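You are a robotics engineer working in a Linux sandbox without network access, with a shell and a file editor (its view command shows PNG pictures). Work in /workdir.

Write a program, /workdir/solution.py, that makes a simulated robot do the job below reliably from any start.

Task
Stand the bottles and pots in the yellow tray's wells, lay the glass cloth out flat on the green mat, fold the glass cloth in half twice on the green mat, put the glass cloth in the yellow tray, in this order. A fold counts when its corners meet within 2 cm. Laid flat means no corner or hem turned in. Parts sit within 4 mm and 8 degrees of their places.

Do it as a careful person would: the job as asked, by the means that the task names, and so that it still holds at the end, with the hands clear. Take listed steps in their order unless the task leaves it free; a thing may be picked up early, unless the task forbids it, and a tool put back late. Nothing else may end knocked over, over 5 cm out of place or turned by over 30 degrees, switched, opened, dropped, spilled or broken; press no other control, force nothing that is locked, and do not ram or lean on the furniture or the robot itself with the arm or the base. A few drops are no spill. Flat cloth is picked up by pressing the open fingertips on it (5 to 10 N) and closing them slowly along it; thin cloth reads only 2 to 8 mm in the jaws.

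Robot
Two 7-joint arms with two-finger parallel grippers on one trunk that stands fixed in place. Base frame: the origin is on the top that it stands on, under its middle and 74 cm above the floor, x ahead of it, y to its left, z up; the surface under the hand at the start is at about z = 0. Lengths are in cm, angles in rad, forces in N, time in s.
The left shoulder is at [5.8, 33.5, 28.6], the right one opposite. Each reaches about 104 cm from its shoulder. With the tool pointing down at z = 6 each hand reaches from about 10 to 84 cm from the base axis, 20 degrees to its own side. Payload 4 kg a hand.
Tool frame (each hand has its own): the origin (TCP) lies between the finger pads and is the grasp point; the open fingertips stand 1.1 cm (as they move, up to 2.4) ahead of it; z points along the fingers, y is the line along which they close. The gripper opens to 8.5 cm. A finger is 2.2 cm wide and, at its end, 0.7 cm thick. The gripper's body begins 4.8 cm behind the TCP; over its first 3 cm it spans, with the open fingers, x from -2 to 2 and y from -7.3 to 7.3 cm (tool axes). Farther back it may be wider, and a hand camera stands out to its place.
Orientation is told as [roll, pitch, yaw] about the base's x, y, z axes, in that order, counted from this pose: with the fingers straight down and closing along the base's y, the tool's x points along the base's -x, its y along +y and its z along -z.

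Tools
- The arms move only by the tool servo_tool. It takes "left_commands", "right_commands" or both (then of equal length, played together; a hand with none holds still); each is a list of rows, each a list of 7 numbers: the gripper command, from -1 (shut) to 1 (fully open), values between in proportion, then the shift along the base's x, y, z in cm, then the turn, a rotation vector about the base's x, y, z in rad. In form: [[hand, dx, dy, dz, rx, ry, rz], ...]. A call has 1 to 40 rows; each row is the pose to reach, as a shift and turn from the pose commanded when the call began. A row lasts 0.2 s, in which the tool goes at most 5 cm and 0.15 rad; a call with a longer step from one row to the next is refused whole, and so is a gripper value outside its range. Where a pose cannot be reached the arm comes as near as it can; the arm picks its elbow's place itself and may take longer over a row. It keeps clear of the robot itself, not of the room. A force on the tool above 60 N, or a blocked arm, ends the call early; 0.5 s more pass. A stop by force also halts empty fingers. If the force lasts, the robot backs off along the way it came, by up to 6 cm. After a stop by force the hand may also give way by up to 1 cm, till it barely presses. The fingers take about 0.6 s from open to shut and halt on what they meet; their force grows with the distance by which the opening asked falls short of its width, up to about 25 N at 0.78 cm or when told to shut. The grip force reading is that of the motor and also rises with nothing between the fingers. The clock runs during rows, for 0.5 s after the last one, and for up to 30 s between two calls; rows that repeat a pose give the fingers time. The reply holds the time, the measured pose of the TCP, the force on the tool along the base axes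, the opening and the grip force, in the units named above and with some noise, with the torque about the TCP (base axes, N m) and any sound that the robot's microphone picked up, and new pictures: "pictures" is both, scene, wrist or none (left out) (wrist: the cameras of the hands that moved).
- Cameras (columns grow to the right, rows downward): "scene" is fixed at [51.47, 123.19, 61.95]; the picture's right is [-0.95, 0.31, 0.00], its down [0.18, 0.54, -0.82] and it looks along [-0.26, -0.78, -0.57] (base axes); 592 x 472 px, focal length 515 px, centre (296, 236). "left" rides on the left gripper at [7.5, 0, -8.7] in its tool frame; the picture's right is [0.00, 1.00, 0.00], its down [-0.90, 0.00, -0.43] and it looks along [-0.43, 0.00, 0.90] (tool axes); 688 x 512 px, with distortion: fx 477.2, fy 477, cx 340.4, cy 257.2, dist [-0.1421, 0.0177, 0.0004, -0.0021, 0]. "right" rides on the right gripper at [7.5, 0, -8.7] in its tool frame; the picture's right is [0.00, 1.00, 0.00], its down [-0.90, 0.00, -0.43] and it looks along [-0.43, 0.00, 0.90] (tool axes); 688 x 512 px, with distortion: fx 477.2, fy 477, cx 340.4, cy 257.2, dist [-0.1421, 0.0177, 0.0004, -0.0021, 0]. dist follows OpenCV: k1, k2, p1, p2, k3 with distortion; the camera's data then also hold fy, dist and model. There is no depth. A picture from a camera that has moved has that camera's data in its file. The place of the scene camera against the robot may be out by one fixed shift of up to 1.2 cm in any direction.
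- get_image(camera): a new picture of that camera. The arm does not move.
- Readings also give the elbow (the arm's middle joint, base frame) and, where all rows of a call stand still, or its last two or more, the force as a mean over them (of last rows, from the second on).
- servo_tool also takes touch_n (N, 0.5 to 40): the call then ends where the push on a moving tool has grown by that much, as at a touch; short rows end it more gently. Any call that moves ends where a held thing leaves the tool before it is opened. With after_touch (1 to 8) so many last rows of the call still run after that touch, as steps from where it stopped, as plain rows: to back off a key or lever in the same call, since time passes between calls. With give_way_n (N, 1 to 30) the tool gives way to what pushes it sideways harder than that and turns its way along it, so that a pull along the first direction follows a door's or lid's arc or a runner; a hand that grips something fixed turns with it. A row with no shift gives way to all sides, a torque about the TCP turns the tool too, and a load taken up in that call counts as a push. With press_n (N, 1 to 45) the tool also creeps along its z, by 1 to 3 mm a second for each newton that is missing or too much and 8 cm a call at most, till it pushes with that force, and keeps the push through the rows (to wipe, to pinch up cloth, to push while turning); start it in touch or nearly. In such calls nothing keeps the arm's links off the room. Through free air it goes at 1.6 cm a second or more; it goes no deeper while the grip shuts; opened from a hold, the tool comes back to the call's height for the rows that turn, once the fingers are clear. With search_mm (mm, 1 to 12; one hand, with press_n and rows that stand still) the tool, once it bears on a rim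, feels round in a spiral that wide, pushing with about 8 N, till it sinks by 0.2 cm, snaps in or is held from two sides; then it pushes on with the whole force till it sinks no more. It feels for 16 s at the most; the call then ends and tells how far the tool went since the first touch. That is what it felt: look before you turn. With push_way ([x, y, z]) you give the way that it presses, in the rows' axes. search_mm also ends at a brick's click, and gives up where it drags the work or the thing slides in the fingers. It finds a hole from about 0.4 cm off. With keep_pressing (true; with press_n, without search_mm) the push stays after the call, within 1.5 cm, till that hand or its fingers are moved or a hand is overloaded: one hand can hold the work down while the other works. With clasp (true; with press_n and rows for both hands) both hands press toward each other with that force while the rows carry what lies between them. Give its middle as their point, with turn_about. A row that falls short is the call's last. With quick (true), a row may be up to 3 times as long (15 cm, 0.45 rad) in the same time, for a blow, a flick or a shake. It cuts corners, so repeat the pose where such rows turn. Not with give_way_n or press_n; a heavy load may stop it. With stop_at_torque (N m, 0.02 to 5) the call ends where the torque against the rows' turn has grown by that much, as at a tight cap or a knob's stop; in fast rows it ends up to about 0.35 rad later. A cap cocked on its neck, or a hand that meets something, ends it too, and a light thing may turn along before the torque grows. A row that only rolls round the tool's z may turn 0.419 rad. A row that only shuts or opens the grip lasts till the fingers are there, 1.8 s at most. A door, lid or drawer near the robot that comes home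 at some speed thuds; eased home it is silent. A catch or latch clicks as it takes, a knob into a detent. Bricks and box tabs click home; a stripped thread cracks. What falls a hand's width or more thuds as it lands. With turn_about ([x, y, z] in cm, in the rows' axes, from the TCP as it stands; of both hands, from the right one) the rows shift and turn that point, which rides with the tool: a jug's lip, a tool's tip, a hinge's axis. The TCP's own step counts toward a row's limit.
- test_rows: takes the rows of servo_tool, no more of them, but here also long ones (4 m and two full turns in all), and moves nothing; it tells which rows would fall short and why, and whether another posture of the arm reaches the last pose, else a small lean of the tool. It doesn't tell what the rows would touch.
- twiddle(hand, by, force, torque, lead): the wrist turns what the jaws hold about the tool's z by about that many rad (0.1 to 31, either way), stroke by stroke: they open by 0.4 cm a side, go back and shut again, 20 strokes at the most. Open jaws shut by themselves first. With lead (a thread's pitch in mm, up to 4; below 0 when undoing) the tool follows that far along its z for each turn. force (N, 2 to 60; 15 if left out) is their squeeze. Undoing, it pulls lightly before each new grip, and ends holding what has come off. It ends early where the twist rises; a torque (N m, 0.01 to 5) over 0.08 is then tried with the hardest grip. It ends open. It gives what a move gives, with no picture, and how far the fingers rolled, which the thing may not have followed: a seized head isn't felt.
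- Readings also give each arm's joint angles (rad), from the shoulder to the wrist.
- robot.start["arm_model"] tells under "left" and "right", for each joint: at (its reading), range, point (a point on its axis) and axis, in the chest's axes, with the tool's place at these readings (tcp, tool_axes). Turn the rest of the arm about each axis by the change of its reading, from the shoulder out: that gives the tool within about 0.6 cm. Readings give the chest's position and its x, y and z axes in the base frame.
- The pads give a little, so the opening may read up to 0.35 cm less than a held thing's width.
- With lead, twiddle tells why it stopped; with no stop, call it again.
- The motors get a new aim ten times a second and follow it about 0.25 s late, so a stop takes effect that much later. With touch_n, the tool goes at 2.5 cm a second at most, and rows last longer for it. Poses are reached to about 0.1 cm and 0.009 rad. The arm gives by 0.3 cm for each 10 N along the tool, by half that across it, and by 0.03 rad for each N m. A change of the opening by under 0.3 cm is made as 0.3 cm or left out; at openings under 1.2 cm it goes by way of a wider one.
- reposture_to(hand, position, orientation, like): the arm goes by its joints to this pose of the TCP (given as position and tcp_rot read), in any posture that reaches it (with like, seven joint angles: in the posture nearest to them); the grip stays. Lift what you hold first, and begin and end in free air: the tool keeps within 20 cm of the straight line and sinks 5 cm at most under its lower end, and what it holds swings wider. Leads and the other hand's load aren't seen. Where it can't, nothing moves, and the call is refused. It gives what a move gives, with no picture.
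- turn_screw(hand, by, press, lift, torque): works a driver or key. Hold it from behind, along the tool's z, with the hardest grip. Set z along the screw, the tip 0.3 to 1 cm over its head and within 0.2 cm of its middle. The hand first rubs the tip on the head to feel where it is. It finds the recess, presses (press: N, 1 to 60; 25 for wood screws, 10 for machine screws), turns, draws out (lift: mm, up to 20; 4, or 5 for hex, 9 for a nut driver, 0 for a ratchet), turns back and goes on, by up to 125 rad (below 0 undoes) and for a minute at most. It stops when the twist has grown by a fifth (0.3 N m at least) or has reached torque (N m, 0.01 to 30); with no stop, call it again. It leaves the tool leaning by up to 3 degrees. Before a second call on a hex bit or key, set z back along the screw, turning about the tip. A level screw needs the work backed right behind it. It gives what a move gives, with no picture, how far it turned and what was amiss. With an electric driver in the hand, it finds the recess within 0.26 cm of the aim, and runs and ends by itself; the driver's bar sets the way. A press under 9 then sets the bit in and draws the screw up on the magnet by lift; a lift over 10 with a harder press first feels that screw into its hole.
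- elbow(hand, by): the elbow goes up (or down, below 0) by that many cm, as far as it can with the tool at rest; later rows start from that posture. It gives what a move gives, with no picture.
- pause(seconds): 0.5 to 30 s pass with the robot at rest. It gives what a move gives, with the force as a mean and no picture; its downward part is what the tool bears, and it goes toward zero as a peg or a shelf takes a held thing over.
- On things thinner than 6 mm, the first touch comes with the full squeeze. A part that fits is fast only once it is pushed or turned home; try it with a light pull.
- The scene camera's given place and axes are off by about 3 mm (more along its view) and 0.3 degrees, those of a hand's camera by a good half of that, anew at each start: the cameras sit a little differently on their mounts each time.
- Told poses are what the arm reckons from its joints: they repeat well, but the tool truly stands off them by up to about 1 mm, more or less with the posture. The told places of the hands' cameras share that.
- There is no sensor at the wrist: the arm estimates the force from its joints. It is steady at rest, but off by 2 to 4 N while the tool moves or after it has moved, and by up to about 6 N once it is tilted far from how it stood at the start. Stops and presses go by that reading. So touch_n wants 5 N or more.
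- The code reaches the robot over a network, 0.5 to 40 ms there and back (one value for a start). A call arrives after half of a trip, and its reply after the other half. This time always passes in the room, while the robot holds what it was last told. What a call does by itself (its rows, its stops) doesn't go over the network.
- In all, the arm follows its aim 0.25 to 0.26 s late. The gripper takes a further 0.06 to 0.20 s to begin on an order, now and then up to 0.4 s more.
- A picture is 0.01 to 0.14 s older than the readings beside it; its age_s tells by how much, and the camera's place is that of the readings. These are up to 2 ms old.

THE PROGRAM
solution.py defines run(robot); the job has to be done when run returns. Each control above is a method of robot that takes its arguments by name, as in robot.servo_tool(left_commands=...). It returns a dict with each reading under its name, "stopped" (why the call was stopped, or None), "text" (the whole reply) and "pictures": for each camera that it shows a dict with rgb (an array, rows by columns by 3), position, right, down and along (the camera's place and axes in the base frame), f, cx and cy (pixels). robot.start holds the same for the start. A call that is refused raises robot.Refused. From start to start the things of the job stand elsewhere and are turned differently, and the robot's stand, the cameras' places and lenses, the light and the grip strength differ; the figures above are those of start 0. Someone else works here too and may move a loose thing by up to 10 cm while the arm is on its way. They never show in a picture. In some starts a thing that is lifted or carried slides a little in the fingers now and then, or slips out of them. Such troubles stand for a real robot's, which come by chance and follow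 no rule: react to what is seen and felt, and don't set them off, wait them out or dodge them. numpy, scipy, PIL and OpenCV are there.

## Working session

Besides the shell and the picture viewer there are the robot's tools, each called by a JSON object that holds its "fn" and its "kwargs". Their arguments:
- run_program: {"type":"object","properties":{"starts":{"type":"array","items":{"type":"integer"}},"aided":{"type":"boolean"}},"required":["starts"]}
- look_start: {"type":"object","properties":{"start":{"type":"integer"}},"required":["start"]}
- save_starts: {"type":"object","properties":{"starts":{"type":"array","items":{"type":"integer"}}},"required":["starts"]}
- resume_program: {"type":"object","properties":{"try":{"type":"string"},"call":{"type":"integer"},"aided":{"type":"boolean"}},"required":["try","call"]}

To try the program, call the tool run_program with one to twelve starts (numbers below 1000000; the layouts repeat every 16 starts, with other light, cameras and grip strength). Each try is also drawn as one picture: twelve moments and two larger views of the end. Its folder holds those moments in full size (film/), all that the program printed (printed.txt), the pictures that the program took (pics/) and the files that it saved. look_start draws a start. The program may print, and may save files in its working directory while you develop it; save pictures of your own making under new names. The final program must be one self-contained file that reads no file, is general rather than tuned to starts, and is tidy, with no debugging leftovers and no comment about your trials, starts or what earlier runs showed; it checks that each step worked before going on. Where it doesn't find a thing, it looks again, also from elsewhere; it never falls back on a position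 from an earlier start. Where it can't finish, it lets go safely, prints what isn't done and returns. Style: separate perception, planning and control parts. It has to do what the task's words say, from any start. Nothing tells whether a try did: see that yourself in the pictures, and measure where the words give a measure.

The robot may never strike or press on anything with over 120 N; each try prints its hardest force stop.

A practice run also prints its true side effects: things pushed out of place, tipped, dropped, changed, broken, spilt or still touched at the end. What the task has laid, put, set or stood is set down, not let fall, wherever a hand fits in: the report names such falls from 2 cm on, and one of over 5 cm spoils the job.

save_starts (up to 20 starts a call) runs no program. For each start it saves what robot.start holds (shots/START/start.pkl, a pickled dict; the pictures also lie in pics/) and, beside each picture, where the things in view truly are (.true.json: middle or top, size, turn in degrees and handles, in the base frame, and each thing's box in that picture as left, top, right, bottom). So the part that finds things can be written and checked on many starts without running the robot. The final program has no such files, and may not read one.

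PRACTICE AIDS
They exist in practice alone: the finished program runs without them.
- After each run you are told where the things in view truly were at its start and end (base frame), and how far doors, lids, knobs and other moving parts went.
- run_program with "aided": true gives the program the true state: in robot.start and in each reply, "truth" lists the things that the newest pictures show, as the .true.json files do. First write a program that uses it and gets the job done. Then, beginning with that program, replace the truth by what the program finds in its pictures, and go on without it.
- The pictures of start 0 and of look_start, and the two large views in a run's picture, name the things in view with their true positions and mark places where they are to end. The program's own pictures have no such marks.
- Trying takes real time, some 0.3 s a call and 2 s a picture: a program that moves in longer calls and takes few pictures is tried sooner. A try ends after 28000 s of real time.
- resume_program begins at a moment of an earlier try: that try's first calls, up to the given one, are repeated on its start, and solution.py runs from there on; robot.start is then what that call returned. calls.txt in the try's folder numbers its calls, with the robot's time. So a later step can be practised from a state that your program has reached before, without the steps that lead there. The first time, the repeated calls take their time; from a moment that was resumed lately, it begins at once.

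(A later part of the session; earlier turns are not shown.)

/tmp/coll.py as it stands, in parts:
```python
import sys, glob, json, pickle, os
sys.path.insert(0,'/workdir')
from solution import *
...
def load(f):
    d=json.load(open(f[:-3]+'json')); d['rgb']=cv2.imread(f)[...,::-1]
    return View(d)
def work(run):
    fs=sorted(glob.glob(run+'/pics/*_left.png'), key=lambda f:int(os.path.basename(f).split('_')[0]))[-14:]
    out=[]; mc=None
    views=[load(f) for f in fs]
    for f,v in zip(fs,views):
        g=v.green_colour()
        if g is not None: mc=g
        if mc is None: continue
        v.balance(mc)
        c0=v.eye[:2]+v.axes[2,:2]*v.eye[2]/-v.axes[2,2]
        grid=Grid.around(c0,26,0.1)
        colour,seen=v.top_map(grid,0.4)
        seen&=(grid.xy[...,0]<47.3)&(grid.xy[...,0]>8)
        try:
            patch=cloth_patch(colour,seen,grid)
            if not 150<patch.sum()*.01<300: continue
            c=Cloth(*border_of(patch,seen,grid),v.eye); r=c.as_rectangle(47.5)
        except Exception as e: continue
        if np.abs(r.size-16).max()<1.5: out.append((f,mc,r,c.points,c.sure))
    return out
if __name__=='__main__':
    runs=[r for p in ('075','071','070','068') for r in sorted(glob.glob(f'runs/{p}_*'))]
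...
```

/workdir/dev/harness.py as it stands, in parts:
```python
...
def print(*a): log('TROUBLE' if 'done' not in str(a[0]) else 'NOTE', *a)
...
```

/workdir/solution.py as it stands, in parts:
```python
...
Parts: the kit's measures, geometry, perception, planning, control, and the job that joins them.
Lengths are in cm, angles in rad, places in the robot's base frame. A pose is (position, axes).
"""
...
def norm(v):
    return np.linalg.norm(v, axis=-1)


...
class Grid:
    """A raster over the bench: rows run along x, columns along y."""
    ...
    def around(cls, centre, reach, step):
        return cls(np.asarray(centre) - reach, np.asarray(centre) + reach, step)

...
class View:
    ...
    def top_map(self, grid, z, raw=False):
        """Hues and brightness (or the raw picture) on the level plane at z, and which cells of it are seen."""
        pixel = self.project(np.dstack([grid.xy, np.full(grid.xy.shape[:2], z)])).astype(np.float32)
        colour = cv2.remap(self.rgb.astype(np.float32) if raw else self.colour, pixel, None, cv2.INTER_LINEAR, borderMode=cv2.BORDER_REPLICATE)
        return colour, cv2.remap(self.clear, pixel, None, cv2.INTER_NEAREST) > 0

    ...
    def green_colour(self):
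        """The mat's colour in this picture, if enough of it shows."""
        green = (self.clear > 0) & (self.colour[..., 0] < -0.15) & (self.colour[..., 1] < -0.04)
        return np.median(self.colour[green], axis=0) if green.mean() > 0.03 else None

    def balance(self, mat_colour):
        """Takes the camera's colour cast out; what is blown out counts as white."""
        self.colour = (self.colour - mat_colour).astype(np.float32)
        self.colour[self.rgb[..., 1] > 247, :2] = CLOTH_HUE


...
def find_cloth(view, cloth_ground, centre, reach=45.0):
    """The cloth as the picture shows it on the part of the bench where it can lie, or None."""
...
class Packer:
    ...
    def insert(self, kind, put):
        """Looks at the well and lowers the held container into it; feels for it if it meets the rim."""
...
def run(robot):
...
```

{"fn": "run_program", "kwargs": {"starts": [83,84,85,86,87,88,89,90,91,92,93,94]}}

```text
start 83: the program ran to its end; ended at 1243 s after 586 calls; force stops 0; side effects: none; picture: runs/077_start83/film.png
truly, at the start (base frame, cm): resin bottle middle [8.4, 17.4, 4.1], turned 27.0 degrees; hardener bottle middle [8.4, 80.3, 3.3], turned -158.0 degrees; pigment pot middle [7.2, 8.8, 2.1], turned -90.0 degrees; gel coat pot middle [6.5, 71.9, 2.4], turned 96.0 degrees; glass cloth middle [32.7, 0.8, 1.8], its own corners [[25.9, -3.9, 0.1], [28.5, 6.7, 1.3], [24.4, 4.7, 2.7], [43.7, -3.9, 0.1]], 29% lying open; yellow tray top [32.1, 77.5, 0.4], turned -90.0 degrees; shackle pack middle [28.5, -15.0, 0.8], turned 5.0 degrees; brown mailer right inner wall middle [32.0, -26.6, 0.2], turned to 0.0 degrees (shut 90.0, open 0.0)
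truly, at the end (base frame, cm): resin bottle middle [17.8, 69.6, 4.5], turned 177.0 degrees; hardener bottle middle [17.8, 74.5, 3.7], turned -172.0 degrees; pigment pot middle [17.7, 78.9, 2.5], turned -22.0 degrees; gel coat pot middle [17.8, 84.7, 2.8], turned 82.0 degrees; glass cloth middle [31.5, 77.9, 0.7], its own corners [[23.5, 70.5, 0.5], [24.0, 70.9, 1.0], [23.8, 70.8, 0.5], [24.0, 70.6, 0.5]], 26% lying open; green mat top [23.5, 43.0, 0.3], turned -90.0 degrees; yellow tray top [32.1, 77.4, 0.4], turned -90.0 degrees; yellow tray middle [28.5, 77.4, 1.2], turned 90.0 degrees; brown mailer front wall middle [40.5, -46.0, 0.2], turned to 0.0 degrees (shut 90.0, open 0.0); brown mailer middle [32.0, -46.0, 0.2], turned 90.0 degrees; brown mailer right front ear middle [40.4, -34.6, 0.2], turned to -0.0 degrees (shut 90.0, open 0.0); brown mailer left front ear middle [40.4, -57.4, 0.2], turned to -0.0 degrees (shut 90.0, open 0.0); brown mailer right outer wall middle [32.0, -33.5, 0.2], turned to -0.0 degrees (shut 90.0, open 0.0); brown mailer back wall middle [23.4, -46.0, 0.2], turned to -0.0 degrees (shut 90.0, open 0.0); brown mailer left outer wall middle [32.0, -58.5, 0.2], turned to -0.0 degrees (shut 90.0, open 0.0); brown mailer right wall top middle [32.0, -30.0, 0.2], turned to 0.0 degrees (shut 90.0, open 0.0)
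truly, parts that move: brown mailer right inner wall turns from 90 (shut) to 0 (open) degrees: 0 at the start, 0 to 0 on the way, 0 at the end; brown mailer right outer wall turns from 90 (shut) to 0 (open) degrees: -0 at the start, -0 to -0 on the way, -0 at the end; brown mailer right wall top turns from 90 (shut) to 0 (open) degrees: 0 at the start, 0 to 0 on the way, 0 at the end; brown mailer right back ear turns from 90 (shut) to 0 (open) degrees: 0 at the start, 0 to 0 on the way, 0 at the end; brown mailer lid turns from 90 (shut) to 0 (open) degrees: -0 at the start, -0 to -0 on the way, -0 at the end; brown mailer right lid wing turns from 90 (shut) to 0 (open) degrees: 0 at the start, 0 to 0 on the way, 0 at the end; brown mailer tuck flap turns from 90 (shut) to 0 (open) degrees: -0 at the start, -0 to -0 on the way, -0 at the end; brown mailer left outer wall turns from 90 (shut) to 0 (open) degrees: -0 at the start, -0 to -0 on the way, -0 at the end
the cloth is not in the fingers; looking again
done

start 84: the program ran to its end; ended at 871 s after 392 calls; force stops 0; side effects: none; picture: runs/077_start84/film.png
truly, at the start (base frame, cm): resin bottle middle [20.3, 8.0, 4.1], turned -17.0 degrees; hardener bottle middle [9.9, 84.8, 3.3], turned 24.0 degrees; pigment pot middle [14.9, 17.2, 2.1], turned -111.0 degrees; gel coat pot middle [1.2, 88.1, 2.4], turned 87.0 degrees; glass cloth middle [31.0, 4.6, 1.5], its own corners [[25.4, -1.8, 1.3], [23.1, 9.2, 0.1], [27.2, 10.6, 0.8], [48.0, -1.9, 0.0]], 41% lying open; green mat top [23.5, 43.0, 0.3], turned -90.0 degrees; yellow tray top [32.1, 77.5, 0.4], turned -90.0 degrees; shackle pack middle [28.5, -15.0, 0.8], turned 5.0 degrees; brown mailer right inner wall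 middle [32.0, -26.6, 0.2], turned to 0.0 degrees (shut 90.0, open 0.0); brown mailer right outer wall middle [32.0, -33.5, 0.2], turned to -0.0 degrees (shut 90.0, open 0.0); yellow tray middle [28.5, 77.5, 1.2], turned 90.0 degrees; brown mailer right front ear middle [40.4, -34.6, 0.2], turned to -0.0 degrees (shut 90.0, open 0.0)
truly, at the end (base frame, cm): resin bottle middle [17.9, 70.1, 4.5], turned 117.0 degrees; hardener bottle middle [18.3, 75.0, 3.7], turned 9.0 degrees; pigment pot middle [18.6, 79.5, 2.5], turned 24.0 degrees; gel coat pot middle [19.1, 85.3, 2.8], turned 66.0 degrees; glass cloth middle [32.5, 77.4, 0.9], its own corners [[24.8, 69.8, 0.5], [24.4, 71.9, 1.1], [24.0, 70.7, 0.6], [24.0, 71.5, 0.7]], 26% lying open; green mat top [23.5, 43.0, 0.3], turned -90.0 degrees; yellow tray top [32.8, 76.9, 0.4], turned -94.0 degrees; yellow tray middle [29.2, 77.1, 1.2], turned 86.0 degrees; brown mailer front wall middle [40.5, -46.0, 0.2], turned to 0.0 degrees (shut 90.0, open 0.0); brown mailer middle [32.0, -46.0, 0.2], turned 90.0 degrees; brown mailer right front ear middle [40.4, -34.6, 0.2], turned to -0.0 degrees (shut 90.0, open 0.0); brown mailer left front ear middle [40.4, -57.4, 0.2], turned to -0.0 degrees (shut 90.0, open 0.0); brown mailer right outer wall middle [32.0, -33.5, 0.2], turned to -0.0 degrees (shut 90.0, open 0.0); brown mailer back wall middle [23.4, -46.0, 0.2], turned to -0.0 degrees (shut 90.0, open 0.0); brown mailer left outer wall middle [32.0, -58.5, 0.2], turned to -0.0 degrees (shut 90.0, open 0.0); brown mailer right wall top middle [32.0, -30.0, 0.2], turned to 0.0 degrees (shut 90.0, open 0.0)
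truly, parts that move: brown mailer right inner wall turns from 90 (shut) to 0 (open) degrees: 0 at the start, 0 to 0 on the way, 0 at the end; brown mailer right outer wall turns from 90 (shut) to 0 (open) degrees: -0 at the start, -0 to -0 on the way, -0 at the end; brown mailer right front ear turns from 90 (shut) to 0 (open) degrees: -0 at the start, -0 to -0 on the way, -0 at the end; brown mailer front wall turns from 90 (shut) to 0 (open) degrees: 0 at the start, 0 to 0 on the way, 0 at the end; brown mailer left front ear turns from 90 (shut) to 0 (open) degrees: -0 at the start, -0 to -0 on the way, -0 at the end; brown mailer back wall turns from 90 (shut) to 0 (open) degrees: -0 at the start, -0 to -0 on the way, -0 at the end; brown mailer left outer wall turns from 90 (shut) to 0 (open) degrees: -0 at the start, -0 to -0 on the way, -0 at the end; brown mailer right back ear turns from 90 (shut) to 0 (open) degrees: 0 at the start, 0 to 0 on the way, 0 at the end
the gel coat pot is no longer where it stood; looking again
done

start 85: the program ran to its end; ended at 990 s after 464 calls; force stops 0; side effects: none; picture: runs/077_start85/film.png
truly, at the start (base frame, cm): resin bottle middle [16.9, 12.1, 4.1], turned 111.0 degrees; hardener bottle middle [8.8, 62.7, 3.3], turned -131.0 degrees; pigment pot middle [7.8, 10.8, 2.1], turned -74.0 degrees; gel coat pot middle [6.8, 78.8, 2.4], turned 139.0 degrees; glass cloth middle [30.2, 3.5, 1.7], its own corners [[26.4, 1.2, 2.8], [26.2, 9.3, 1.5], [26.7, 8.5, 1.8], [39.9, -8.0, 0.1]], 28% lying open; green mat top [23.5, 38.0, 0.3], turned -90.0 degrees; yellow tray top [32.1, 72.5, 0.4], turned -90.0 degrees; shackle pack middle [28.5, -20.0, 0.8], turned 5.0 degrees; yellow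 tray middle [28.5, 72.5, 1.2], turned 90.0 degrees
truly, at the end (base frame, cm): resin bottle middle [17.9, 64.9, 4.5], turned -94.0 degrees; hardener bottle middle [17.9, 69.7, 3.7], turned -146.0 degrees; pigment pot middle [18.0, 74.2, 2.5], turned 17.0 degrees; gel coat pot middle [18.0, 80.0, 2.8], turned 124.0 degrees; glass cloth middle [31.8, 72.7, 0.8], its own corners [[24.4, 65.6, 0.8], [24.2, 65.4, 1.0], [24.3, 65.4, 1.4], [24.6, 66.0, 1.2]], 27% lying open; green mat top [23.5, 38.0, 0.3], turned -90.0 degrees; yellow tray top [32.3, 72.6, 0.4], turned -90.0 degrees; yellow tray middle [28.7, 72.6, 1.2], turned 90.0 degrees; brown mailer right front ear middle [40.4, -39.6, 0.2], turned to -0.0 degrees (shut 90.0, open 0.0); brown mailer front wall middle [40.5, -51.0, 0.2], turned to 0.0 degrees (shut 90.0, open 0.0); brown mailer middle [32.0, -51.0, 0.2], turned 90.0 degrees; brown mailer right outer wall middle [32.0, -38.5, 0.2], turned to -0.0 degrees (shut 90.0, open 0.0); brown mailer right wall top middle [32.0, -35.0, 0.2], turned to 0.0 degrees (shut 90.0, open 0.0); brown mailer right inner wall middle [32.0, -31.6, 0.2], turned to 0.0 degrees (shut 90.0, open 0.0); brown mailer right back ear middle [23.6, -39.6, 0.2], turned to 0.0 degrees (shut 90.0, open 0.0); brown mailer back wall middle [23.4, -51.0, 0.2], turned to -0.0 degrees (shut 90.0, open 0.0)
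truly, parts that move: brown mailer right inner wall turns from 90 (shut) to 0 (open) degrees: 0 at the start, 0 to 0 on the way, 0 at the end; brown mailer right front ear turns from 90 (shut) to 0 (open) degrees: -0 at the start, -0 to -0 on the way, -0 at the end; brown mailer right wall top turns from 90 (shut) to 0 (open) degrees: 0 at the start, 0 to 0 on the way, 0 at the end; brown mailer right outer wall turns from 90 (shut) to 0 (open) degrees: -0 at the start, -0 to -0 on the way, -0 at the end; brown mailer right back ear turns from 90 (shut) to 0 (open) degrees: 0 at the start, 0 to 0 on the way, 0 at the end; brown mailer front wall turns from 90 (shut) to 0 (open) degrees: 0 at the start, 0 to 0 on the way, 0 at the end; brown mailer back wall turns from 90 (shut) to 0 (open) degrees: -0 at the start, -0 to -0 on the way, -0 at the end; brown mailer right lid wing turns from 90 (shut) to 0 (open) degrees: 0 at the start, 0 to 0 on the way, 0 at the end
the resin bottle is no longer where it stood; looking again
a hand did not get there (stopped in row 3 (left hand): the held thing left the tool; the commanded pose is now the measured one); looking again
done

start 86: the program ran to its end; ended at 1024 s after 461 calls; force stops 0; side effects: none; picture: runs/077_start86/film.png
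truly, at the start (base frame, cm): resin bottle middle [7.4, 14.0, 4.1], turned 112.0 degrees; hardener bottle middle [6.4, 67.8, 3.3], turned 112.0 degrees; pigment pot middle [17.8, 3.7, 2.1], turned 85.0 degrees; gel coat pot middle [1.9, 78.7, 2.4], turned -9.0 degrees; glass cloth middle [33.0, 5.2, 1.7], its own corners [[26.0, 0.7, 1.6], [27.7, 9.6, 0.1], [26.6, 16.2, 1.0], [47.1, -1.3, 0.1]], 34% lying open; green mat top [23.5, 43.0, 0.3], turned -90.0 degrees; yellow tray top [32.1, 77.5, 0.4], turned -90.0 degrees; yellow tray middle [28.5, 77.5, 1.2], turned 90.0 degrees; shackle pack middle [28.5, -15.0, 0.8], turned 5.0 degrees
truly, at the end (base frame, cm): resin bottle middle [18.0, 69.8, 4.5], turned -99.0 degrees; hardener bottle middle [17.9, 74.7, 3.7], turned 97.0 degrees; pigment pot middle [18.0, 79.1, 2.5], turned -125.0 degrees; gel coat pot middle [17.9, 85.0, 2.8], turned -24.0 degrees; glass cloth middle [32.2, 77.6, 0.8], its own corners [[24.8, 70.1, 0.6], [24.7, 70.6, 0.6], [25.0, 70.0, 1.3], [24.7, 70.1, 0.5]], 25% lying open; green mat top [23.5, 43.0, 0.3], turned -90.0 degrees; yellow tray top [32.3, 77.5, 0.4], turned -90.0 degrees; yellow tray middle [28.7, 77.6, 1.2], turned 90.0 degrees; brown mailer front wall middle [40.5, -46.0, 0.2], turned to 0.0 degrees (shut 90.0, open 0.0); brown mailer middle [32.0, -46.0, 0.2], turned 90.0 degrees; brown mailer right front ear middle [40.4, -34.6, 0.2], turned to -0.0 degrees (shut 90.0, open 0.0); brown mailer left front ear middle [40.4, -57.4, 0.2], turned to -0.0 degrees (shut 90.0, open 0.0); brown mailer right outer wall middle [32.0, -33.5, 0.2], turned to -0.0 degrees (shut 90.0, open 0.0); brown mailer back wall middle [23.4, -46.0, 0.2], turned to -0.0 degrees (shut 90.0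, open 0.0); brown mailer left outer wall middle [32.0, -58.5, 0.2], turned to -0.0 degrees (shut 90.0, open 0.0); brown mailer right wall top middle [32.0, -30.0, 0.2], turned to 0.0 degrees (shut 90.0, open 0.0)
truly, parts that move: brown mailer right front ear turns from 90 (shut) to 0 (open) degrees: -0 at the start, -0 to -0 on the way, -0 at the end; brown mailer right inner wall turns from 90 (shut) to 0 (open) degrees: 0 at the start, 0 to 0 on the way, 0 at the end; brown mailer right wall top turns from 90 (shut) to 0 (open) degrees: 0 at the start, 0 to 0 on the way, 0 at the end; brown mailer right outer wall turns from 90 (shut) to 0 (open) degrees: -0 at the start, -0 to -0 on the way, -0 at the end; brown mailer right back ear turns from 90 (shut) to 0 (open) degrees: 0 at the start, 0 to 0 on the way, 0 at the end; brown mailer lid turns from 90 (shut) to 0 (open) degrees: -0 at the start, -0 to -0 on the way, -0 at the end; brown mailer right lid wing turns from 90 (shut) to 0 (open) degrees: 0 at the start, 0 to 0 on the way, 0 at the end; brown mailer tuck flap turns from 90 (shut) to 0 (open) degrees: -0 at the start, -0 to -0 on the way, -0 at the end
done

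start 87: the program ran to its end; ended at 1104 s after 485 calls; force stops 0; side effects: none; picture: runs/077_start87/film.png
truly, at the start (base frame, cm): resin bottle middle [16.3, 11.8, 4.1], turned 59.0 degrees; hardener bottle middle [5.5, 68.1, 3.3], turned -22.0 degrees; pigment pot middle [8.4, 2.5, 2.1], turned -38.0 degrees; gel coat pot middle [-1.5, 75.0, 2.4], turned -126.0 degrees; glass cloth middle [33.0, 1.9, 1.8], its own corners [[32.6, -4.1, 0.1], [29.8, 8.6, 0.1], [30.3, 13.4, 4.7], [41.3, -9.7, 0.1]], 26% lying open; green mat top [23.5, 43.0, 0.3], turned -90.0 degrees; yellow tray top [32.1, 77.5, 0.4], turned -90.0 degrees; shackle pack middle [28.5, -15.0, 0.8], turned 5.0 degrees; yellow tray middle [28.5, 77.5, 1.2], turned 90.0 degrees; brown mailer right inner wall middle [32.0, -26.6, 0.2], turned to 0.0 degrees (shut 90.0, open 0.0)
truly, at the end (base frame, cm): resin bottle middle [17.7, 70.2, 4.5], turned -165.0 degrees; hardener bottle middle [17.9, 75.1, 3.7], turned -39.0 degrees; pigment pot middle [18.0, 79.5, 2.5], turned 21.0 degrees; gel coat pot middle [18.3, 85.4, 2.8], turned -156.0 degrees; glass cloth middle [32.3, 77.7, 0.8], its own corners [[24.6, 70.4, 1.1], [25.0, 70.1, 0.5], [24.9, 70.1, 0.5], [24.8, 70.2, 0.6]], 27% lying open; green mat top [23.5, 43.0, 0.3], turned -90.0 degrees; yellow tray top [32.4, 77.4, 0.4], turned -92.0 degrees; yellow tray middle [28.8, 77.5, 1.2], turned 88.0 degrees; brown mailer front wall middle [40.5, -46.0, 0.2], turned to 0.0 degrees (shut 90.0, open 0.0); brown mailer middle [32.0, -46.0, 0.2], turned 90.0 degrees; brown mailer right front ear middle [40.4, -34.6, 0.2], turned to -0.0 degrees (shut 90.0, open 0.0); brown mailer left front ear middle [40.4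, -57.4, 0.2], turned to -0.0 degrees (shut 90.0, open 0.0); brown mailer right outer wall middle [32.0, -33.5, 0.2], turned to -0.0 degrees (shut 90.0, open 0.0); brown mailer back wall middle [23.4, -46.0, 0.2], turned to -0.0 degrees (shut 90.0, open 0.0); brown mailer left outer wall middle [32.0, -58.5, 0.2], turned to -0.0 degrees (shut 90.0, open 0.0); brown mailer right wall top middle [32.0, -30.0, 0.2], turned to 0.0 degrees (shut 90.0, open 0.0)
truly, parts that move: brown mailer right inner wall turns from 90 (shut) to 0 (open) degrees: 0 at the start, 0 to 0 on the way, 0 at the end; brown mailer right front ear turns from 90 (shut) to 0 (open) degrees: -0 at the start, -0 to -0 on the way, -0 at the end; brown mailer right wall top turns from 90 (shut) to 0 (open) degrees: 0 at the start, 0 to 0 on the way, 0 at the end; brown mailer right outer wall turns from 90 (shut) to 0 (open) degrees: -0 at the start, -0 to -0 on the way, -0 at the end; brown mailer front wall turns from 90 (shut) to 0 (open) degrees: 0 at the start, 0 to 0 on the way, 0 at the end; brown mailer right back ear turns from 90 (shut) to 0 (open) degrees: 0 at the start, 0 to 0 on the way, 0 at the end; brown mailer left front ear turns from 90 (shut) to 0 (open) degrees: -0 at the start, -0 to -0 on the way, -0 at the end; brown mailer back wall turns from 90 (shut) to 0 (open) degrees: -0 at the start, -0 to -0 on the way, -0 at the end
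done

start 88: the program ran to its end; ended at 738 s after 328 calls; force stops 0; side effects: none; picture: runs/077_start88/film.png
truly, at the start (base frame, cm): resin bottle middle [11.9, 6.4, 4.1], turned -32.0 degrees; hardener bottle middle [2.3, 62.8, 3.3], turned 168.0 degrees; pigment pot middle [11.1, -7.1, 2.1], turned -35.0 degrees; gel coat pot middle [3.3, 73.3, 2.4], turned 174.0 degrees; glass cloth middle [31.3, -8.6, 2.0], its own corners [[29.1, -13.3, 0.4], [26.6, -1.1, 0.1], [24.0, -1.6, 2.0], [42.7, -14.5, 0.1]], 25% lying open; green mat top [23.5, 33.0, 0.3], turned -90.0 degrees; yellow tray top [32.1, 67.5, 0.4], turned -90.0 degrees; shackle pack middle [28.5, -25.0, 0.8], turned 5.0 degrees; yellow tray middle [28.5, 67.5, 1.2], turned 90.0 degrees; brown mailer right inner wall middle [32.0, -36.6, 0.2], turned to 0.0 degrees (shut 90.0, open 0.0)
truly, at the end (base frame, cm): resin bottle middle [18.0, 59.7, 4.5], turned 133.0 degrees; hardener bottle middle [18.0, 64.6, 3.7], turned 153.0 degrees; pigment pot middle [18.0, 69.0, 2.5], turned 114.0 degrees; gel coat pot middle [18.0, 74.9, 2.8], turned 159.0 degrees; glass cloth middle [32.5, 67.4, 0.8], its own corners [[25.3, 59.7, 0.8], [25.3, 59.8, 0.5], [25.5, 59.8, 0.6], [25.4, 59.8, 0.7]], 26% lying open; green mat top [23.5, 33.0, 0.3], turned -90.0 degrees; yellow tray top [32.3, 67.4, 0.4], turned -90.0 degrees; yellow tray middle [28.7, 67.4, 1.2], turned 90.0 degrees; brown mailer right front ear middle [40.4, -44.6, 0.2], turned to -0.0 degrees (shut 90.0, open 0.0); brown mailer right outer wall middle [32.0, -43.5, 0.2], turned to -0.0 degrees (shut 90.0, open 0.0); brown mailer right wall top middle [32.0, -40.0, 0.2], turned to 0.0 degrees (shut 90.0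, open 0.0); brown mailer right inner wall middle [32.0, -36.6, 0.2], turned to 0.0 degrees (shut 90.0, open 0.0); brown mailer front wall middle [40.5, -56.0, 0.2], turned to 0.0 degrees (shut 90.0, open 0.0); brown mailer middle [32.0, -56.0, 0.2], turned 90.0 degrees; brown mailer right back ear middle [23.6, -44.6, 0.2], turned to 0.0 degrees (shut 90.0, open 0.0); brown mailer back wall middle [23.4, -56.0, 0.2], turned to -0.0 degrees (shut 90.0, open 0.0)
truly, parts that move: brown mailer right inner wall turns from 90 (shut) to 0 (open) degrees: 0 at the start, 0 to 0 on the way, 0 at the end; brown mailer right front ear turns from 90 (shut) to 0 (open) degrees: -0 at the start, -0 to -0 on the way, -0 at the end; brown mailer right outer wall turns from 90 (shut) to 0 (open) degrees: -0 at the start, -0 to -0 on the way, -0 at the end; brown mailer right wall top turns from 90 (shut) to 0 (open) degrees: 0 at the start, 0 to 0 on the way, 0 at the end; brown mailer front wall turns from 90 (shut) to 0 (open) degrees: 0 at the start, 0 to 0 on the way, 0 at the end; brown mailer right back ear turns from 90 (shut) to 0 (open) degrees: 0 at the start, 0 to 0 on the way, 0 at the end; brown mailer back wall turns from 90 (shut) to 0 (open) degrees: -0 at the start, -0 to -0 on the way, -0 at the end; brown mailer right lid wing turns from 90 (shut) to 0 (open) degrees: 0 at the start, 0 to 0 on the way, 0 at the end
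done

start 89: the program ran to its end; ended at 848 s after 390 calls; force stops 0; side effects: none; picture: runs/077_start89/film.png
truly, at the start (base frame, cm): resin bottle middle [19.7, 11.0, 4.1], turned 160.0 degrees; hardener bottle middle [4.2, 72.3, 3.3], turned -115.0 degrees; pigment pot middle [13.6, 3.0, 2.1], turned 119.0 degrees; gel coat pot middle [-2.3, 85.7, 2.4], turned -148.0 degrees; glass cloth middle [31.0, 3.0, 2.1], its own corners [[28.8, -0.8, 1.7], [27.5, 9.9, 0.1], [23.3, 6.0, 2.4], [41.3, -3.6, 0.1]], 23% lying open; green mat top [23.5, 43.0, 0.3], turned -90.0 degrees; yellow tray top [32.1, 77.5, 0.4], turned -90.0 degrees; shackle pack middle [28.5, -15.0, 0.8], turned 5.0 degrees; yellow tray middle [28.5, 77.5, 1.2], turned 90.0 degrees
truly, at the end (base frame, cm): resin bottle middle [17.8, 69.8, 4.5], turned -66.0 degrees; hardener bottle middle [17.8, 74.7, 3.7], turned -130.0 degrees; pigment pot middle [17.8, 79.2, 2.5], turned -116.0 degrees; gel coat pot middle [17.7, 84.9, 2.8], turned -178.0 degrees; glass cloth middle [32.0, 77.9, 0.8], its own corners [[25.0, 70.4, 0.8], [25.2, 69.8, 0.7], [24.9, 70.2, 1.0], [24.7, 70.2, 0.5]], 26% lying open; green mat top [23.5, 43.0, 0.3], turned -90.0 degrees; yellow tray top [32.1, 77.5, 0.4], turned -90.0 degrees; yellow tray middle [28.5, 77.5, 1.2], turned 90.0 degrees; brown mailer front wall middle [40.5, -46.0, 0.2], turned to 0.0 degrees (shut 90.0, open 0.0); brown mailer middle [32.0, -46.0, 0.2], turned 90.0 degrees; brown mailer right front ear middle [40.4, -34.6, 0.2], turned to -0.0 degrees (shut 90.0, open 0.0); brown mailer left front ear middle [40.4, -57.4, 0.2], turned to -0.0 degrees (shut 90.0, open 0.0); brown mailer right outer wall middle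 [32.0, -33.5, 0.2], turned to -0.0 degrees (shut 90.0, open 0.0); brown mailer back wall middle [23.4, -46.0, 0.2], turned to -0.0 degrees (shut 90.0, open 0.0); brown mailer left outer wall middle [32.0, -58.5, 0.2], turned to -0.0 degrees (shut 90.0, open 0.0); brown mailer right wall top middle [32.0, -30.0, 0.2], turned to 0.0 degrees (shut 90.0, open 0.0)
truly, parts that move: brown mailer right front ear turns from 90 (shut) to 0 (open) degrees: -0 at the start, -0 to -0 on the way, -0 at the end; brown mailer right inner wall turns from 90 (shut) to 0 (open) degrees: 0 at the start, 0 to 0 on the way, 0 at the end; brown mailer right outer wall turns from 90 (shut) to 0 (open) degrees: -0 at the start, -0 to -0 on the way, -0 at the end; brown mailer front wall turns from 90 (shut) to 0 (open) degrees: 0 at the start, 0 to 0 on the way, 0 at the end; brown mailer left front ear turns from 90 (shut) to 0 (open) degrees: -0 at the start, -0 to -0 on the way, -0 at the end; brown mailer back wall turns from 90 (shut) to 0 (open) degrees: -0 at the start, -0 to -0 on the way, -0 at the end; brown mailer left outer wall turns from 90 (shut) to 0 (open) degrees: -0 at the start, -0 to -0 on the way, -0 at the end; brown mailer left back ear turns from 90 (shut) to 0 (open) degrees: 0 at the start, 0 to 0 on the way, 0 at the end
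done

start 90: the program ran to its end; ended at 2439 s after 1148 calls; force stops 0; side effects: none; picture: runs/077_start90/film.png
truly, at the start (base frame, cm): resin bottle middle [5.9, 11.5, 4.1], turned -166.0 degrees; hardener bottle middle [2.1, 68.6, 3.3], turned -91.0 degrees; pigment pot middle [8.2, -1.4, 2.1], turned -117.0 degrees; gel coat pot middle [0.6, 76.5, 2.4], turned 42.0 degrees; glass cloth middle [26.4, 0.5, 2.3], its own corners [[24.6, -4.8, 0.5], [25.6, 6.6, 0.1], [19.8, 4.3, 3.9], [36.8, -10.2, 0.1]], 24% lying open; yellow tray top [27.1, 72.5, 0.4], turned -90.0 degrees; shackle pack middle [23.5, -20.0, 0.8], turned 5.0 degrees; yellow tray middle [23.5, 72.5, 1.2], turned 90.0 degrees; brown mailer right inner wall middle [27.0, -31.6, 0.2], turned to 0.0 degrees (shut 90.0, open 0.0)
truly, at the end (base frame, cm): resin bottle middle [12.9, 64.5, 4.5], turned -93.0 degrees; hardener bottle middle [13.0, 69.4, 3.7], turned -113.0 degrees; pigment pot middle [13.0, 73.8, 2.5], turned -27.0 degrees; gel coat pot middle [13.0, 79.6, 2.8], turned 106.0 degrees; glass cloth middle [27.3, 72.2, 0.8], its own corners [[20.2, 64.4, 0.5], [19.8, 64.5, 0.9], [19.9, 64.7, 1.0], [20.2, 64.6, 0.5]], 25% lying open; green mat top [18.5, 38.0, 0.3], turned -90.0 degrees; yellow tray top [27.4, 72.2, 0.4], turned -90.0 degrees; yellow tray middle [23.8, 72.2, 1.2], turned 90.0 degrees; brown mailer right front ear middle [35.4, -39.6, 0.2], turned to -0.0 degrees (shut 90.0, open 0.0); brown mailer front wall middle [35.5, -51.0, 0.2], turned to 0.0 degrees (shut 90.0, open 0.0); brown mailer middle [27.0, -51.0, 0.2], turned 90.0 degrees; brown mailer right outer wall middle [27.0, -38.5, 0.2], turned to -0.0 degrees (shut 90.0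, open 0.0); brown mailer right wall top middle [27.0, -35.0, 0.2], turned to 0.0 degrees (shut 90.0, open 0.0); brown mailer right inner wall middle [27.0, -31.6, 0.2], turned to 0.0 degrees (shut 90.0, open 0.0); brown mailer left front ear middle [35.4, -62.4, 0.2], turned to -0.0 degrees (shut 90.0, open 0.0); brown mailer right back ear middle [18.6, -39.6, 0.2], turned to 0.0 degrees (shut 90.0, open 0.0)
truly, parts that move: brown mailer right inner wall turns from 90 (shut) to 0 (open) degrees: 0 at the start, 0 to 0 on the way, 0 at the end; brown mailer right wall top turns from 90 (shut) to 0 (open) degrees: 0 at the start, 0 to 0 on the way, 0 at the end; brown mailer right outer wall turns from 90 (shut) to 0 (open) degrees: -0 at the start, -0 to -0 on the way, -0 at the end; brown mailer back wall turns from 90 (shut) to 0 (open) degrees: -0 at the start, -0 to -0 on the way, -0 at the end; brown mailer right lid wing turns from 90 (shut) to 0 (open) degrees: 0 at the start, 0 to 0 on the way, 0 at the end; brown mailer lid turns from 90 (shut) to 0 (open) degrees: -0 at the start, -0 to -0 on the way, -0 at the end; brown mailer right back ear turns from 90 (shut) to 0 (open) degrees: 0 at the start, 0 to 0 on the way, 0 at the end; brown mailer right front ear turns from 90 (shut) to 0 (open) degrees: -0 at the start, -0 to -0 on the way, -0 at the end
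the gel coat pot is no longer where it stood; looking again
the cloth is no longer where it lay; looking again
done

start 91: the program ran to its end; ended at 776 s after 343 calls; force stops 0; side effects: none; picture: runs/077_start91/film.png
truly, at the start (base frame, cm): resin bottle middle [2.2, 13.0, 4.1], turned 144.0 degrees; hardener bottle middle [2.0, 65.3, 3.3], turned 77.0 degrees; pigment pot middle [17.8, -5.2, 2.1], turned -151.0 degrees; gel coat pot middle [8.0, 75.4, 2.4], turned 80.0 degrees; glass cloth middle [29.2, 3.0, 1.8], its own corners [[29.3, -3.6, 0.1], [24.1, 11.2, 0.1], [23.5, 7.6, 1.8], [38.2, -7.5, 0.1]], 25% lying open; green mat top [23.5, 43.0, 0.3], turned -90.0 degrees; yellow tray top [32.1, 77.5, 0.4], turned -90.0 degrees; shackle pack middle [28.5, -15.0, 0.8], turned 5.0 degrees; brown mailer right inner wall middle [32.0, -26.6, 0.2], turned to 0.0 degrees (shut 90.0, open 0.0); yellow tray middle [28.5, 77.5, 1.2], turned 90.0 degrees
truly, at the end (base frame, cm): resin bottle middle [18.0, 69.7, 4.5], turned 174.0 degrees; hardener bottle middle [18.1, 74.7, 3.7], turned 17.0 degrees; pigment pot middle [18.2, 79.2, 2.5], turned -2.0 degrees; gel coat pot middle [18.2, 85.0, 2.8], turned 64.0 degrees; glass cloth middle [32.5, 77.5, 0.8], its own corners [[24.8, 70.0, 1.0], [25.5, 70.0, 0.5], [25.7, 69.8, 0.6], [25.0, 70.0, 0.6]], 26% lying open; green mat top [23.5, 43.0, 0.3], turned -90.0 degrees; yellow tray top [32.5, 77.4, 0.4], turned -91.0 degrees; yellow tray middle [28.9, 77.4, 1.2], turned 89.0 degrees; brown mailer front wall middle [40.5, -46.0, 0.2], turned to 0.0 degrees (shut 90.0, open 0.0); brown mailer middle [32.0, -46.0, 0.2], turned 90.0 degrees; brown mailer right front ear middle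 [40.4, -34.6, 0.2], turned to -0.0 degrees (shut 90.0, open 0.0); brown mailer left front ear middle [40.4, -57.4, 0.2], turned to -0.0 degrees (shut 90.0, open 0.0); brown mailer right outer wall middle [32.0, -33.5, 0.2], turned to -0.0 degrees (shut 90.0, open 0.0); brown mailer back wall middle [23.4, -46.0, 0.2], turned to -0.0 degrees (shut 90.0, open 0.0); brown mailer left outer wall middle [32.0, -58.5, 0.2], turned to -0.0 degrees (shut 90.0, open 0.0); brown mailer right wall top middle [32.0, -30.0, 0.2], turned to 0.0 degrees (shut 90.0, open 0.0)
truly, parts that move: brown mailer right inner wall turns from 90 (shut) to 0 (open) degrees: 0 at the start, 0 to 0 on the way, 0 at the end; brown mailer right outer wall turns from 90 (shut) to 0 (open) degrees: -0 at the start, -0 to -0 on the way, -0 at the end; brown mailer right wall top turns from 90 (shut) to 0 (open) degrees: 0 at the start, 0 to 0 on the way, 0 at the end; brown mailer right back ear turns from 90 (shut) to 0 (open) degrees: 0 at the start, 0 to 0 on the way, 0 at the end; brown mailer lid turns from 90 (shut) to 0 (open) degrees: -0 at the start, -0 to -0 on the way, -0 at the end; brown mailer right lid wing turns from 90 (shut) to 0 (open) degrees: 0 at the start, 0 to 0 on the way, 0 at the end; brown mailer tuck flap turns from 90 (shut) to 0 (open) degrees: -0 at the start, -0 to -0 on the way, -0 at the end; brown mailer front wall turns from 90 (shut) to 0 (open) degrees: 0 at the start, 0 to 0 on the way, 0 at the end
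done

start 92: the program ran to its end; ended at 3702 s after 1605 calls; force stops 0; side effects: none; picture: runs/077_start92/film.png
truly, at the start (base frame, cm): resin bottle middle [16.7, 8.4, 4.1], turned 112.0 degrees; hardener bottle middle [10.3, 73.5, 3.3], turned -110.0 degrees; pigment pot middle [9.0, 11.5, 2.1], turned 106.0 degrees; gel coat pot middle [2.8, 74.5, 2.4], turned -83.0 degrees; glass cloth middle [31.7, 8.0, 1.9], its own corners [[23.5, 3.8, 0.2], [27.6, 13.9, 2.0], [26.4, 14.2, 1.0], [42.6, -0.2, 0.1]], 29% lying open; green mat top [23.5, 43.0, 0.3], turned -90.0 degrees; yellow tray middle [28.5, 77.5, 1.2], turned 90.0 degrees; shackle pack middle [28.5, -15.0, 0.8], turned 5.0 degrees
truly, at the end (base frame, cm): resin bottle middle [17.8, 70.1, 4.5], turned -115.0 degrees; hardener bottle middle [18.1, 75.1, 3.7], turned -51.0 degrees; pigment pot middle [18.4, 79.5, 2.5], turned -149.0 degrees; gel coat pot middle [18.9, 85.3, 2.8], turned -113.0 degrees; glass cloth middle [32.5, 77.3, 0.8], its own corners [[24.6, 70.8, 0.7], [24.9, 69.9, 0.5], [24.7, 70.3, 0.7], [24.5, 70.7, 0.6]], 26% lying open; green mat top [23.5, 43.0, 0.3], turned -90.0 degrees; yellow tray top [32.7, 76.8, 0.4], turned -95.0 degrees; yellow tray middle [29.1, 77.0, 1.2], turned 85.0 degrees; brown mailer front wall middle [40.5, -46.0, 0.2], turned to 0.0 degrees (shut 90.0, open 0.0); brown mailer middle [32.0, -46.0, 0.2], turned 90.0 degrees; brown mailer right front ear middle [40.4, -34.6, 0.2], turned to -0.0 degrees (shut 90.0, open 0.0); brown mailer left front ear middle [40.4, -57.4, 0.2], turned to -0.0 degrees (shut 90.0, open 0.0); brown mailer right outer wall middle [32.0, -33.5, 0.2], turned to -0.0 degrees (shut 90.0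, open 0.0); brown mailer back wall middle [23.4, -46.0, 0.2], turned to -0.0 degrees (shut 90.0, open 0.0); brown mailer left outer wall middle [32.0, -58.5, 0.2], turned to -0.0 degrees (shut 90.0, open 0.0); brown mailer right wall top middle [32.0, -30.0, 0.2], turned to 0.0 degrees (shut 90.0, open 0.0)
truly, parts that move: brown mailer right front ear turns from 90 (shut) to 0 (open) degrees: -0 at the start, -0 to -0 on the way, -0 at the end; brown mailer right inner wall turns from 90 (shut) to 0 (open) degrees: 0 at the start, 0 to 0 on the way, 0 at the end; brown mailer right wall top turns from 90 (shut) to 0 (open) degrees: 0 at the start, 0 to 0 on the way, 0 at the end; brown mailer right outer wall turns from 90 (shut) to 0 (open) degrees: -0 at the start, -0 to -0 on the way, -0 at the end; brown mailer lid turns from 90 (shut) to 0 (open) degrees: -0 at the start, -0 to -0 on the way, -0 at the end; brown mailer right lid wing turns from 90 (shut) to 0 (open) degrees: 0 at the start, 0 to 0 on the way, 0 at the end; brown mailer right back ear turns from 90 (shut) to 0 (open) degrees: 0 at the start, 0 to 0 on the way, 0 at the end; brown mailer tuck flap turns from 90 (shut) to 0 (open) degrees: -0 at the start, -0 to -0 on the way, -0 at the end
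the cloth is not in the fingers; looking again
the top layer of the packet is creased; folding anew
the cloth is no longer where it lay; looking again
the top layer of the packet is creased; folding anew
done

start 93: the program ran to its end; ended at 957 s after 438 calls; force stops 0; side effects: none; picture: runs/077_start93/film.png
truly, at the start (base frame, cm): resin bottle middle [13.1, 1.8, 4.1], turned 10.0 degrees; hardener bottle middle [-1.5, 76.4, 3.3], turned 62.0 degrees; pigment pot middle [5.7, 10.4, 2.1], turned -71.0 degrees; gel coat pot middle [6.6, 83.9, 2.4], turned -43.0 degrees; glass cloth middle [33.6, 8.7, 2.0], its own corners [[31.4, 5.5, 1.4], [30.2, 15.8, 0.1], [27.4, 11.5, 3.3], [43.5, -0.2, 0.2]], 23% lying open; green mat top [23.5, 43.0, 0.3], turned -90.0 degrees; yellow tray top [32.1, 77.5, 0.4], turned -90.0 degrees; shackle pack middle [28.5, -15.0, 0.8], turned 5.0 degrees; yellow tray middle [28.5, 77.5, 1.2], turned 90.0 degrees
truly, at the end (base frame, cm): resin bottle middle [17.8, 70.0, 4.5], turned 130.0 degrees; hardener bottle middle [17.8, 74.9, 3.7], turned 32.0 degrees; pigment pot middle [17.8, 79.4, 2.5], turned 3.0 degrees; gel coat pot middle [17.9, 85.1, 2.8], turned -58.0 degrees; glass cloth middle [31.5, 78.0, 0.8], its own corners [[23.1, 71.6, 0.9], [23.6, 71.3, 0.5], [23.7, 71.2, 0.5], [23.5, 71.4, 0.5]], 26% lying open; green mat top [23.5, 43.0, 0.3], turned -90.0 degrees; yellow tray top [32.2, 77.6, 0.4], turned -90.0 degrees; yellow tray middle [28.6, 77.7, 1.2], turned 90.0 degrees; brown mailer front wall middle [40.5, -46.0, 0.2], turned to 0.0 degrees (shut 90.0, open 0.0); brown mailer middle [32.0, -46.0, 0.2], turned 90.0 degrees; brown mailer right front ear middle [40.4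, -34.6, 0.2], turned to -0.0 degrees (shut 90.0, open 0.0); brown mailer left front ear middle [40.4, -57.4, 0.2], turned to -0.0 degrees (shut 90.0, open 0.0); brown mailer right outer wall middle [32.0, -33.5, 0.2], turned to -0.0 degrees (shut 90.0, open 0.0); brown mailer back wall middle [23.4, -46.0, 0.2], turned to -0.0 degrees (shut 90.0, open 0.0); brown mailer left outer wall middle [32.0, -58.5, 0.2], turned to -0.0 degrees (shut 90.0, open 0.0); brown mailer right wall top middle [32.0, -30.0, 0.2], turned to 0.0 degrees (shut 90.0, open 0.0)
truly, parts that move: brown mailer right outer wall turns from 90 (shut) to 0 (open) degrees: -0 at the start, -0 to -0 on the way, -0 at the end; brown mailer right wall top turns from 90 (shut) to 0 (open) degrees: 0 at the start, 0 to 0 on the way, 0 at the end; brown mailer right back ear turns from 90 (shut) to 0 (open) degrees: 0 at the start, 0 to 0 on the way, 0 at the end; brown mailer right inner wall turns from 90 (shut) to 0 (open) degrees: 0 at the start, 0 to 0 on the way, 0 at the end; brown mailer lid turns from 90 (shut) to 0 (open) degrees: -0 at the start, -0 to -0 on the way, -0 at the end; brown mailer right lid wing turns from 90 (shut) to 0 (open) degrees: 0 at the start, 0 to 0 on the way, 0 at the end; brown mailer tuck flap turns from 90 (shut) to 0 (open) degrees: -0 at the start, -0 to -0 on the way, -0 at the end; brown mailer left outer wall turns from 90 (shut) to 0 (open) degrees: -0 at the start, -0 to -0 on the way, -0 at the end
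done

start 94: the program ran to its end; ended at 828 s after 357 calls; force stops 0; side effects: none; picture: runs/077_start94/film.png
truly, at the start (base frame, cm): resin bottle middle [13.0, 12.8, 4.1], turned 62.0 degrees; hardener bottle middle [0.9, 73.7, 3.3], turned -7.0 degrees; pigment pot middle [20.1, 7.9, 2.1], turned 178.0 degrees; gel coat pot middle [8.0, 71.8, 2.4], turned 155.0 degrees; glass cloth middle [32.5, 8.6, 1.7], its own corners [[25.0, 3.6, 0.3], [28.4, 15.6, 0.1], [25.8, 19.6, 1.8], [45.9, 2.6, 0.2]], 33% lying open; green mat top [23.5, 43.0, 0.3], turned -90.0 degrees; yellow tray top [32.1, 77.5, 0.4], turned -90.0 degrees; shackle pack middle [28.5, -15.0, 0.8], turned 5.0 degrees; brown mailer right inner wall middle [32.0, -26.6, 0.2], turned to 0.0 degrees (shut 90.0, open 0.0); yellow tray middle [28.5, 77.5, 1.2], turned 90.0 degrees; brown mailer right wall top middle [32.0, -30.0, 0.2], turned to 0.0 degrees (shut 90.0, open 0.0)
truly, at the end (base frame, cm): resin bottle middle [18.2, 69.8, 4.5], turned -149.0 degrees; hardener bottle middle [18.3, 74.7, 3.7], turned 49.0 degrees; pigment pot middle [18.5, 79.2, 2.5], turned -48.0 degrees; gel coat pot middle [18.8, 85.0, 2.8], turned 128.0 degrees; glass cloth middle [32.4, 77.3, 0.8], its own corners [[24.5, 70.2, 1.2], [24.1, 71.4, 1.1], [24.3, 71.0, 0.5], [24.2, 71.4, 0.5]], 26% lying open; green mat top [23.5, 43.0, 0.3], turned -90.0 degrees; yellow tray top [32.9, 77.0, 0.4], turned -92.0 degrees; yellow tray middle [29.3, 77.1, 1.2], turned 88.0 degrees; brown mailer front wall middle [40.5, -46.0, 0.2], turned to 0.0 degrees (shut 90.0, open 0.0); brown mailer middle [32.0, -46.0, 0.2], turned 90.0 degrees; brown mailer right front ear middle [40.4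, -34.6, 0.2], turned to -0.0 degrees (shut 90.0, open 0.0); brown mailer left front ear middle [40.4, -57.4, 0.2], turned to -0.0 degrees (shut 90.0, open 0.0); brown mailer right outer wall middle [32.0, -33.5, 0.2], turned to -0.0 degrees (shut 90.0, open 0.0); brown mailer back wall middle [23.4, -46.0, 0.2], turned to -0.0 degrees (shut 90.0, open 0.0); brown mailer left outer wall middle [32.0, -58.5, 0.2], turned to -0.0 degrees (shut 90.0, open 0.0); brown mailer right wall top middle [32.0, -30.0, 0.2], turned to 0.0 degrees (shut 90.0, open 0.0)
truly, parts that move: brown mailer right inner wall turns from 90 (shut) to 0 (open) degrees: 0 at the start, 0 to 0 on the way, 0 at the end; brown mailer right wall top turns from 90 (shut) to 0 (open) degrees: 0 at the start, 0 to 0 on the way, 0 at the end; brown mailer right front ear turns from 90 (shut) to 0 (open) degrees: -0 at the start, -0 to -0 on the way, -0 at the end; brown mailer right outer wall turns from 90 (shut) to 0 (open) degrees: -0 at the start, -0 to -0 on the way, -0 at the end; brown mailer front wall turns from 90 (shut) to 0 (open) degrees: 0 at the start, 0 to 0 on the way, 0 at the end; brown mailer right back ear turns from 90 (shut) to 0 (open) degrees: 0 at the start, 0 to 0 on the way, 0 at the end; brown mailer left front ear turns from 90 (shut) to 0 (open) degrees: -0 at the start, -0 to -0 on the way, -0 at the end; brown mailer back wall turns from 90 (shut) to 0 (open) degrees: -0 at the start, -0 to -0 on the way, -0 at the end
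done
```

```bash
cd /workdir; cmp solution.py runs/077_start85/solution.py && echo same; cat > /tmp/ev.py <<'E'
import numpy as np
from scipy.spatial.distance import pdist
R={83:([(17.8,69.6),(17.8,74.5),(17.7,78.9),(17.8,84.7)],(28.5,77.4,90),[[23.5,70.5,.5],[24,70.9,1],[23.8,70.8,.5],[24,70.6,.5]]),
84:([(17.9,70.1),(18.3,75),(18.6,79.5),(19.1,85.3)],(29.2,77.1,86),[[24.8,69.8,.5],[24.4,71.9,1.1],[24,70.7,.6],[24,71.5,.7]]),
85:([(17.9,64.9),(17.9,69.7),(18,74.2),(18,80)],(28.7,72.6,90),[[24.4,65.6,.8],[24.2,65.4,1],[24.3,65.4,1.4],[24.6,66,1.2]]),
86:([(18,69.8),(17.9,74.7),(18,79.1),(17.9,85)],(28.7,77.6,90),[[24.8,70.1,.6],[24.7,70.6,.6],[25,70,1.3],[24.7,70.1,.5]]),
87:([(17.7,70.2),(17.9,75.1),(18,79.5),(18.3,85.4)],(28.8,77.5,88),[[24.6,70.4,1.1],[25,70.1,.5],[24.9,70.1,.5],[24.8,70.2,.6]]),
88:([(18,59.7),(18,64.6),(18,69),(18,74.9)],(28.7,67.4,90),[[25.3,59.7,.8],[25.3,59.8,.5],[25.5,59.8,.6],[25.4,59.8,.7]]),
89:([(17.8,69.8),(17.8,74.7),(17.8,79.2),(17.7,84.9)],(28.5,77.5,90),[[25,70.4,.8],[25.2,69.8,.7],[24.9,70.2,1],[24.7,70.2,.5]]),
90:([(12.9,64.5),(13,69.4),(13,73.8),(13,79.6)],(23.8,72.2,90),[[20.2,64.4,.5],[19.8,64.5,.9],[19.9,64.7,1],[20.2,64.6,.5]]),
91:([(18,69.7),(18.1,74.7),(18.2,79.2),(18.2,85)],(28.9,77.4,89),[[24.8,70,1],[25.5,70,.5],[25.7,69.8,.6],[25,70,.6]]),
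92:([(17.8,70.1),(18.1,75.1),(18.4,79.5),(18.9,85.3)],(29.1,77,85),[[24.6,70.8,.7],[24.9,69.9,.5],[24.7,70.3,.7],[24.5,70.7,.6]]),
93:([(17.8,70),(17.8,74.9),(17.8,79.4),(17.9,85.1)],(28.6,77.7,90),[[23.1,71.6,.9],[23.6,71.3,.5],[23.7,71.2,.5],[23.5,71.4,.5]]),
94:([(18.2,69.8),(18.3,74.7),(18.5,79.2),(18.8,85)],(29.3,77.1,88),[[24.5,70.2,1.2],[24.1,71.4,1.1],[24.3,71,.5],[24.2,71.4,.5]])}
W=np.array([(-10.8,-7.9),(-10.8,-3),(-10.8,1.5),(-10.8,7.3)])
for s,(c,t,k) in R.items():
    a=np.radians(t[2]-90); M=np.array([[np.cos(a),np.sin(a)],[-np.sin(a),np.cos(a)]])
    print(s,'well off %.2f'%np.linalg.norm(np.array(c)-(t[:2]+W@M),axis=1).max(),'corner gap %.2f'%pdist(k).max())
E
python3 /tmp/ev.py
cat > /tmp/flat.py <<'E'
import sys, glob, json, os
sys.path.insert(0,'/workdir'); sys.path.insert(0,'/tmp')
from solution import *
from coll import load
from multiprocessing import Pool
def work(run):
    s=int(run[-2:]); mat={1:(23.5,38),5:(23.5,38),8:(23.5,33),10:(18.5,38)}.get(s%16,(23.5,43))
    fs=sorted(glob.glob(run+'/pics/*_left.png'), key=lambda f:-int(os.path.basename(f).split('_')[0]))
    for f in fs:
        if json.load(open(f[:-3]+'json'))['position'][2]<50: continue
        v=load(f); g=v.green_colour()
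        if g is None: continue
        v.balance(g)
        c=find_cloth(v,lambda xy:(np.abs(xy-mat)<23).all(-1),np.array(mat),24)
        if c and c.area>880:
            grid=Grid.around(mat,23,0.12)
            im=v.top_map(grid,0.4,True)[0][...,::-1].astype(np.uint8).copy()
            cv2.putText(im,'%d %s'%(s,os.path.basename(f)),(3,14),0,0.5,(0,0,255),2); return im[:380,:380]
    return np.zeros((380,380,3),np.uint8)
if __name__=='__main__':
    with Pool(2) as p: t=p.map(work,sorted(glob.glob('runs/077_*')),1)
    cv2.imwrite('/tmp/m4.png',np.vstack([np.hstack(t[i:i+4]) for i in range(0,12,4)]))
E
OMP_NUM_THREADS=1 timeout 120 python3 /tmp/flat.py
```

```text
same
83 well off 0.14 corner gap 0.81
84 well off 0.23 corner gap 2.22
85 well off 0.20 corner gap 0.75
86 well off 0.14 corner gap 0.97
87 well off 0.23 corner gap 0.78
88 well off 0.22 corner gap 0.32
89 well off 0.22 corner gap 0.67
90 well off 0.22 corner gap 0.66
91 well off 0.13 corner gap 1.00
92 well off 0.15 corner gap 0.97
93 well off 0.20 corner gap 0.82
94 well off 0.24 corner gap 1.42
```

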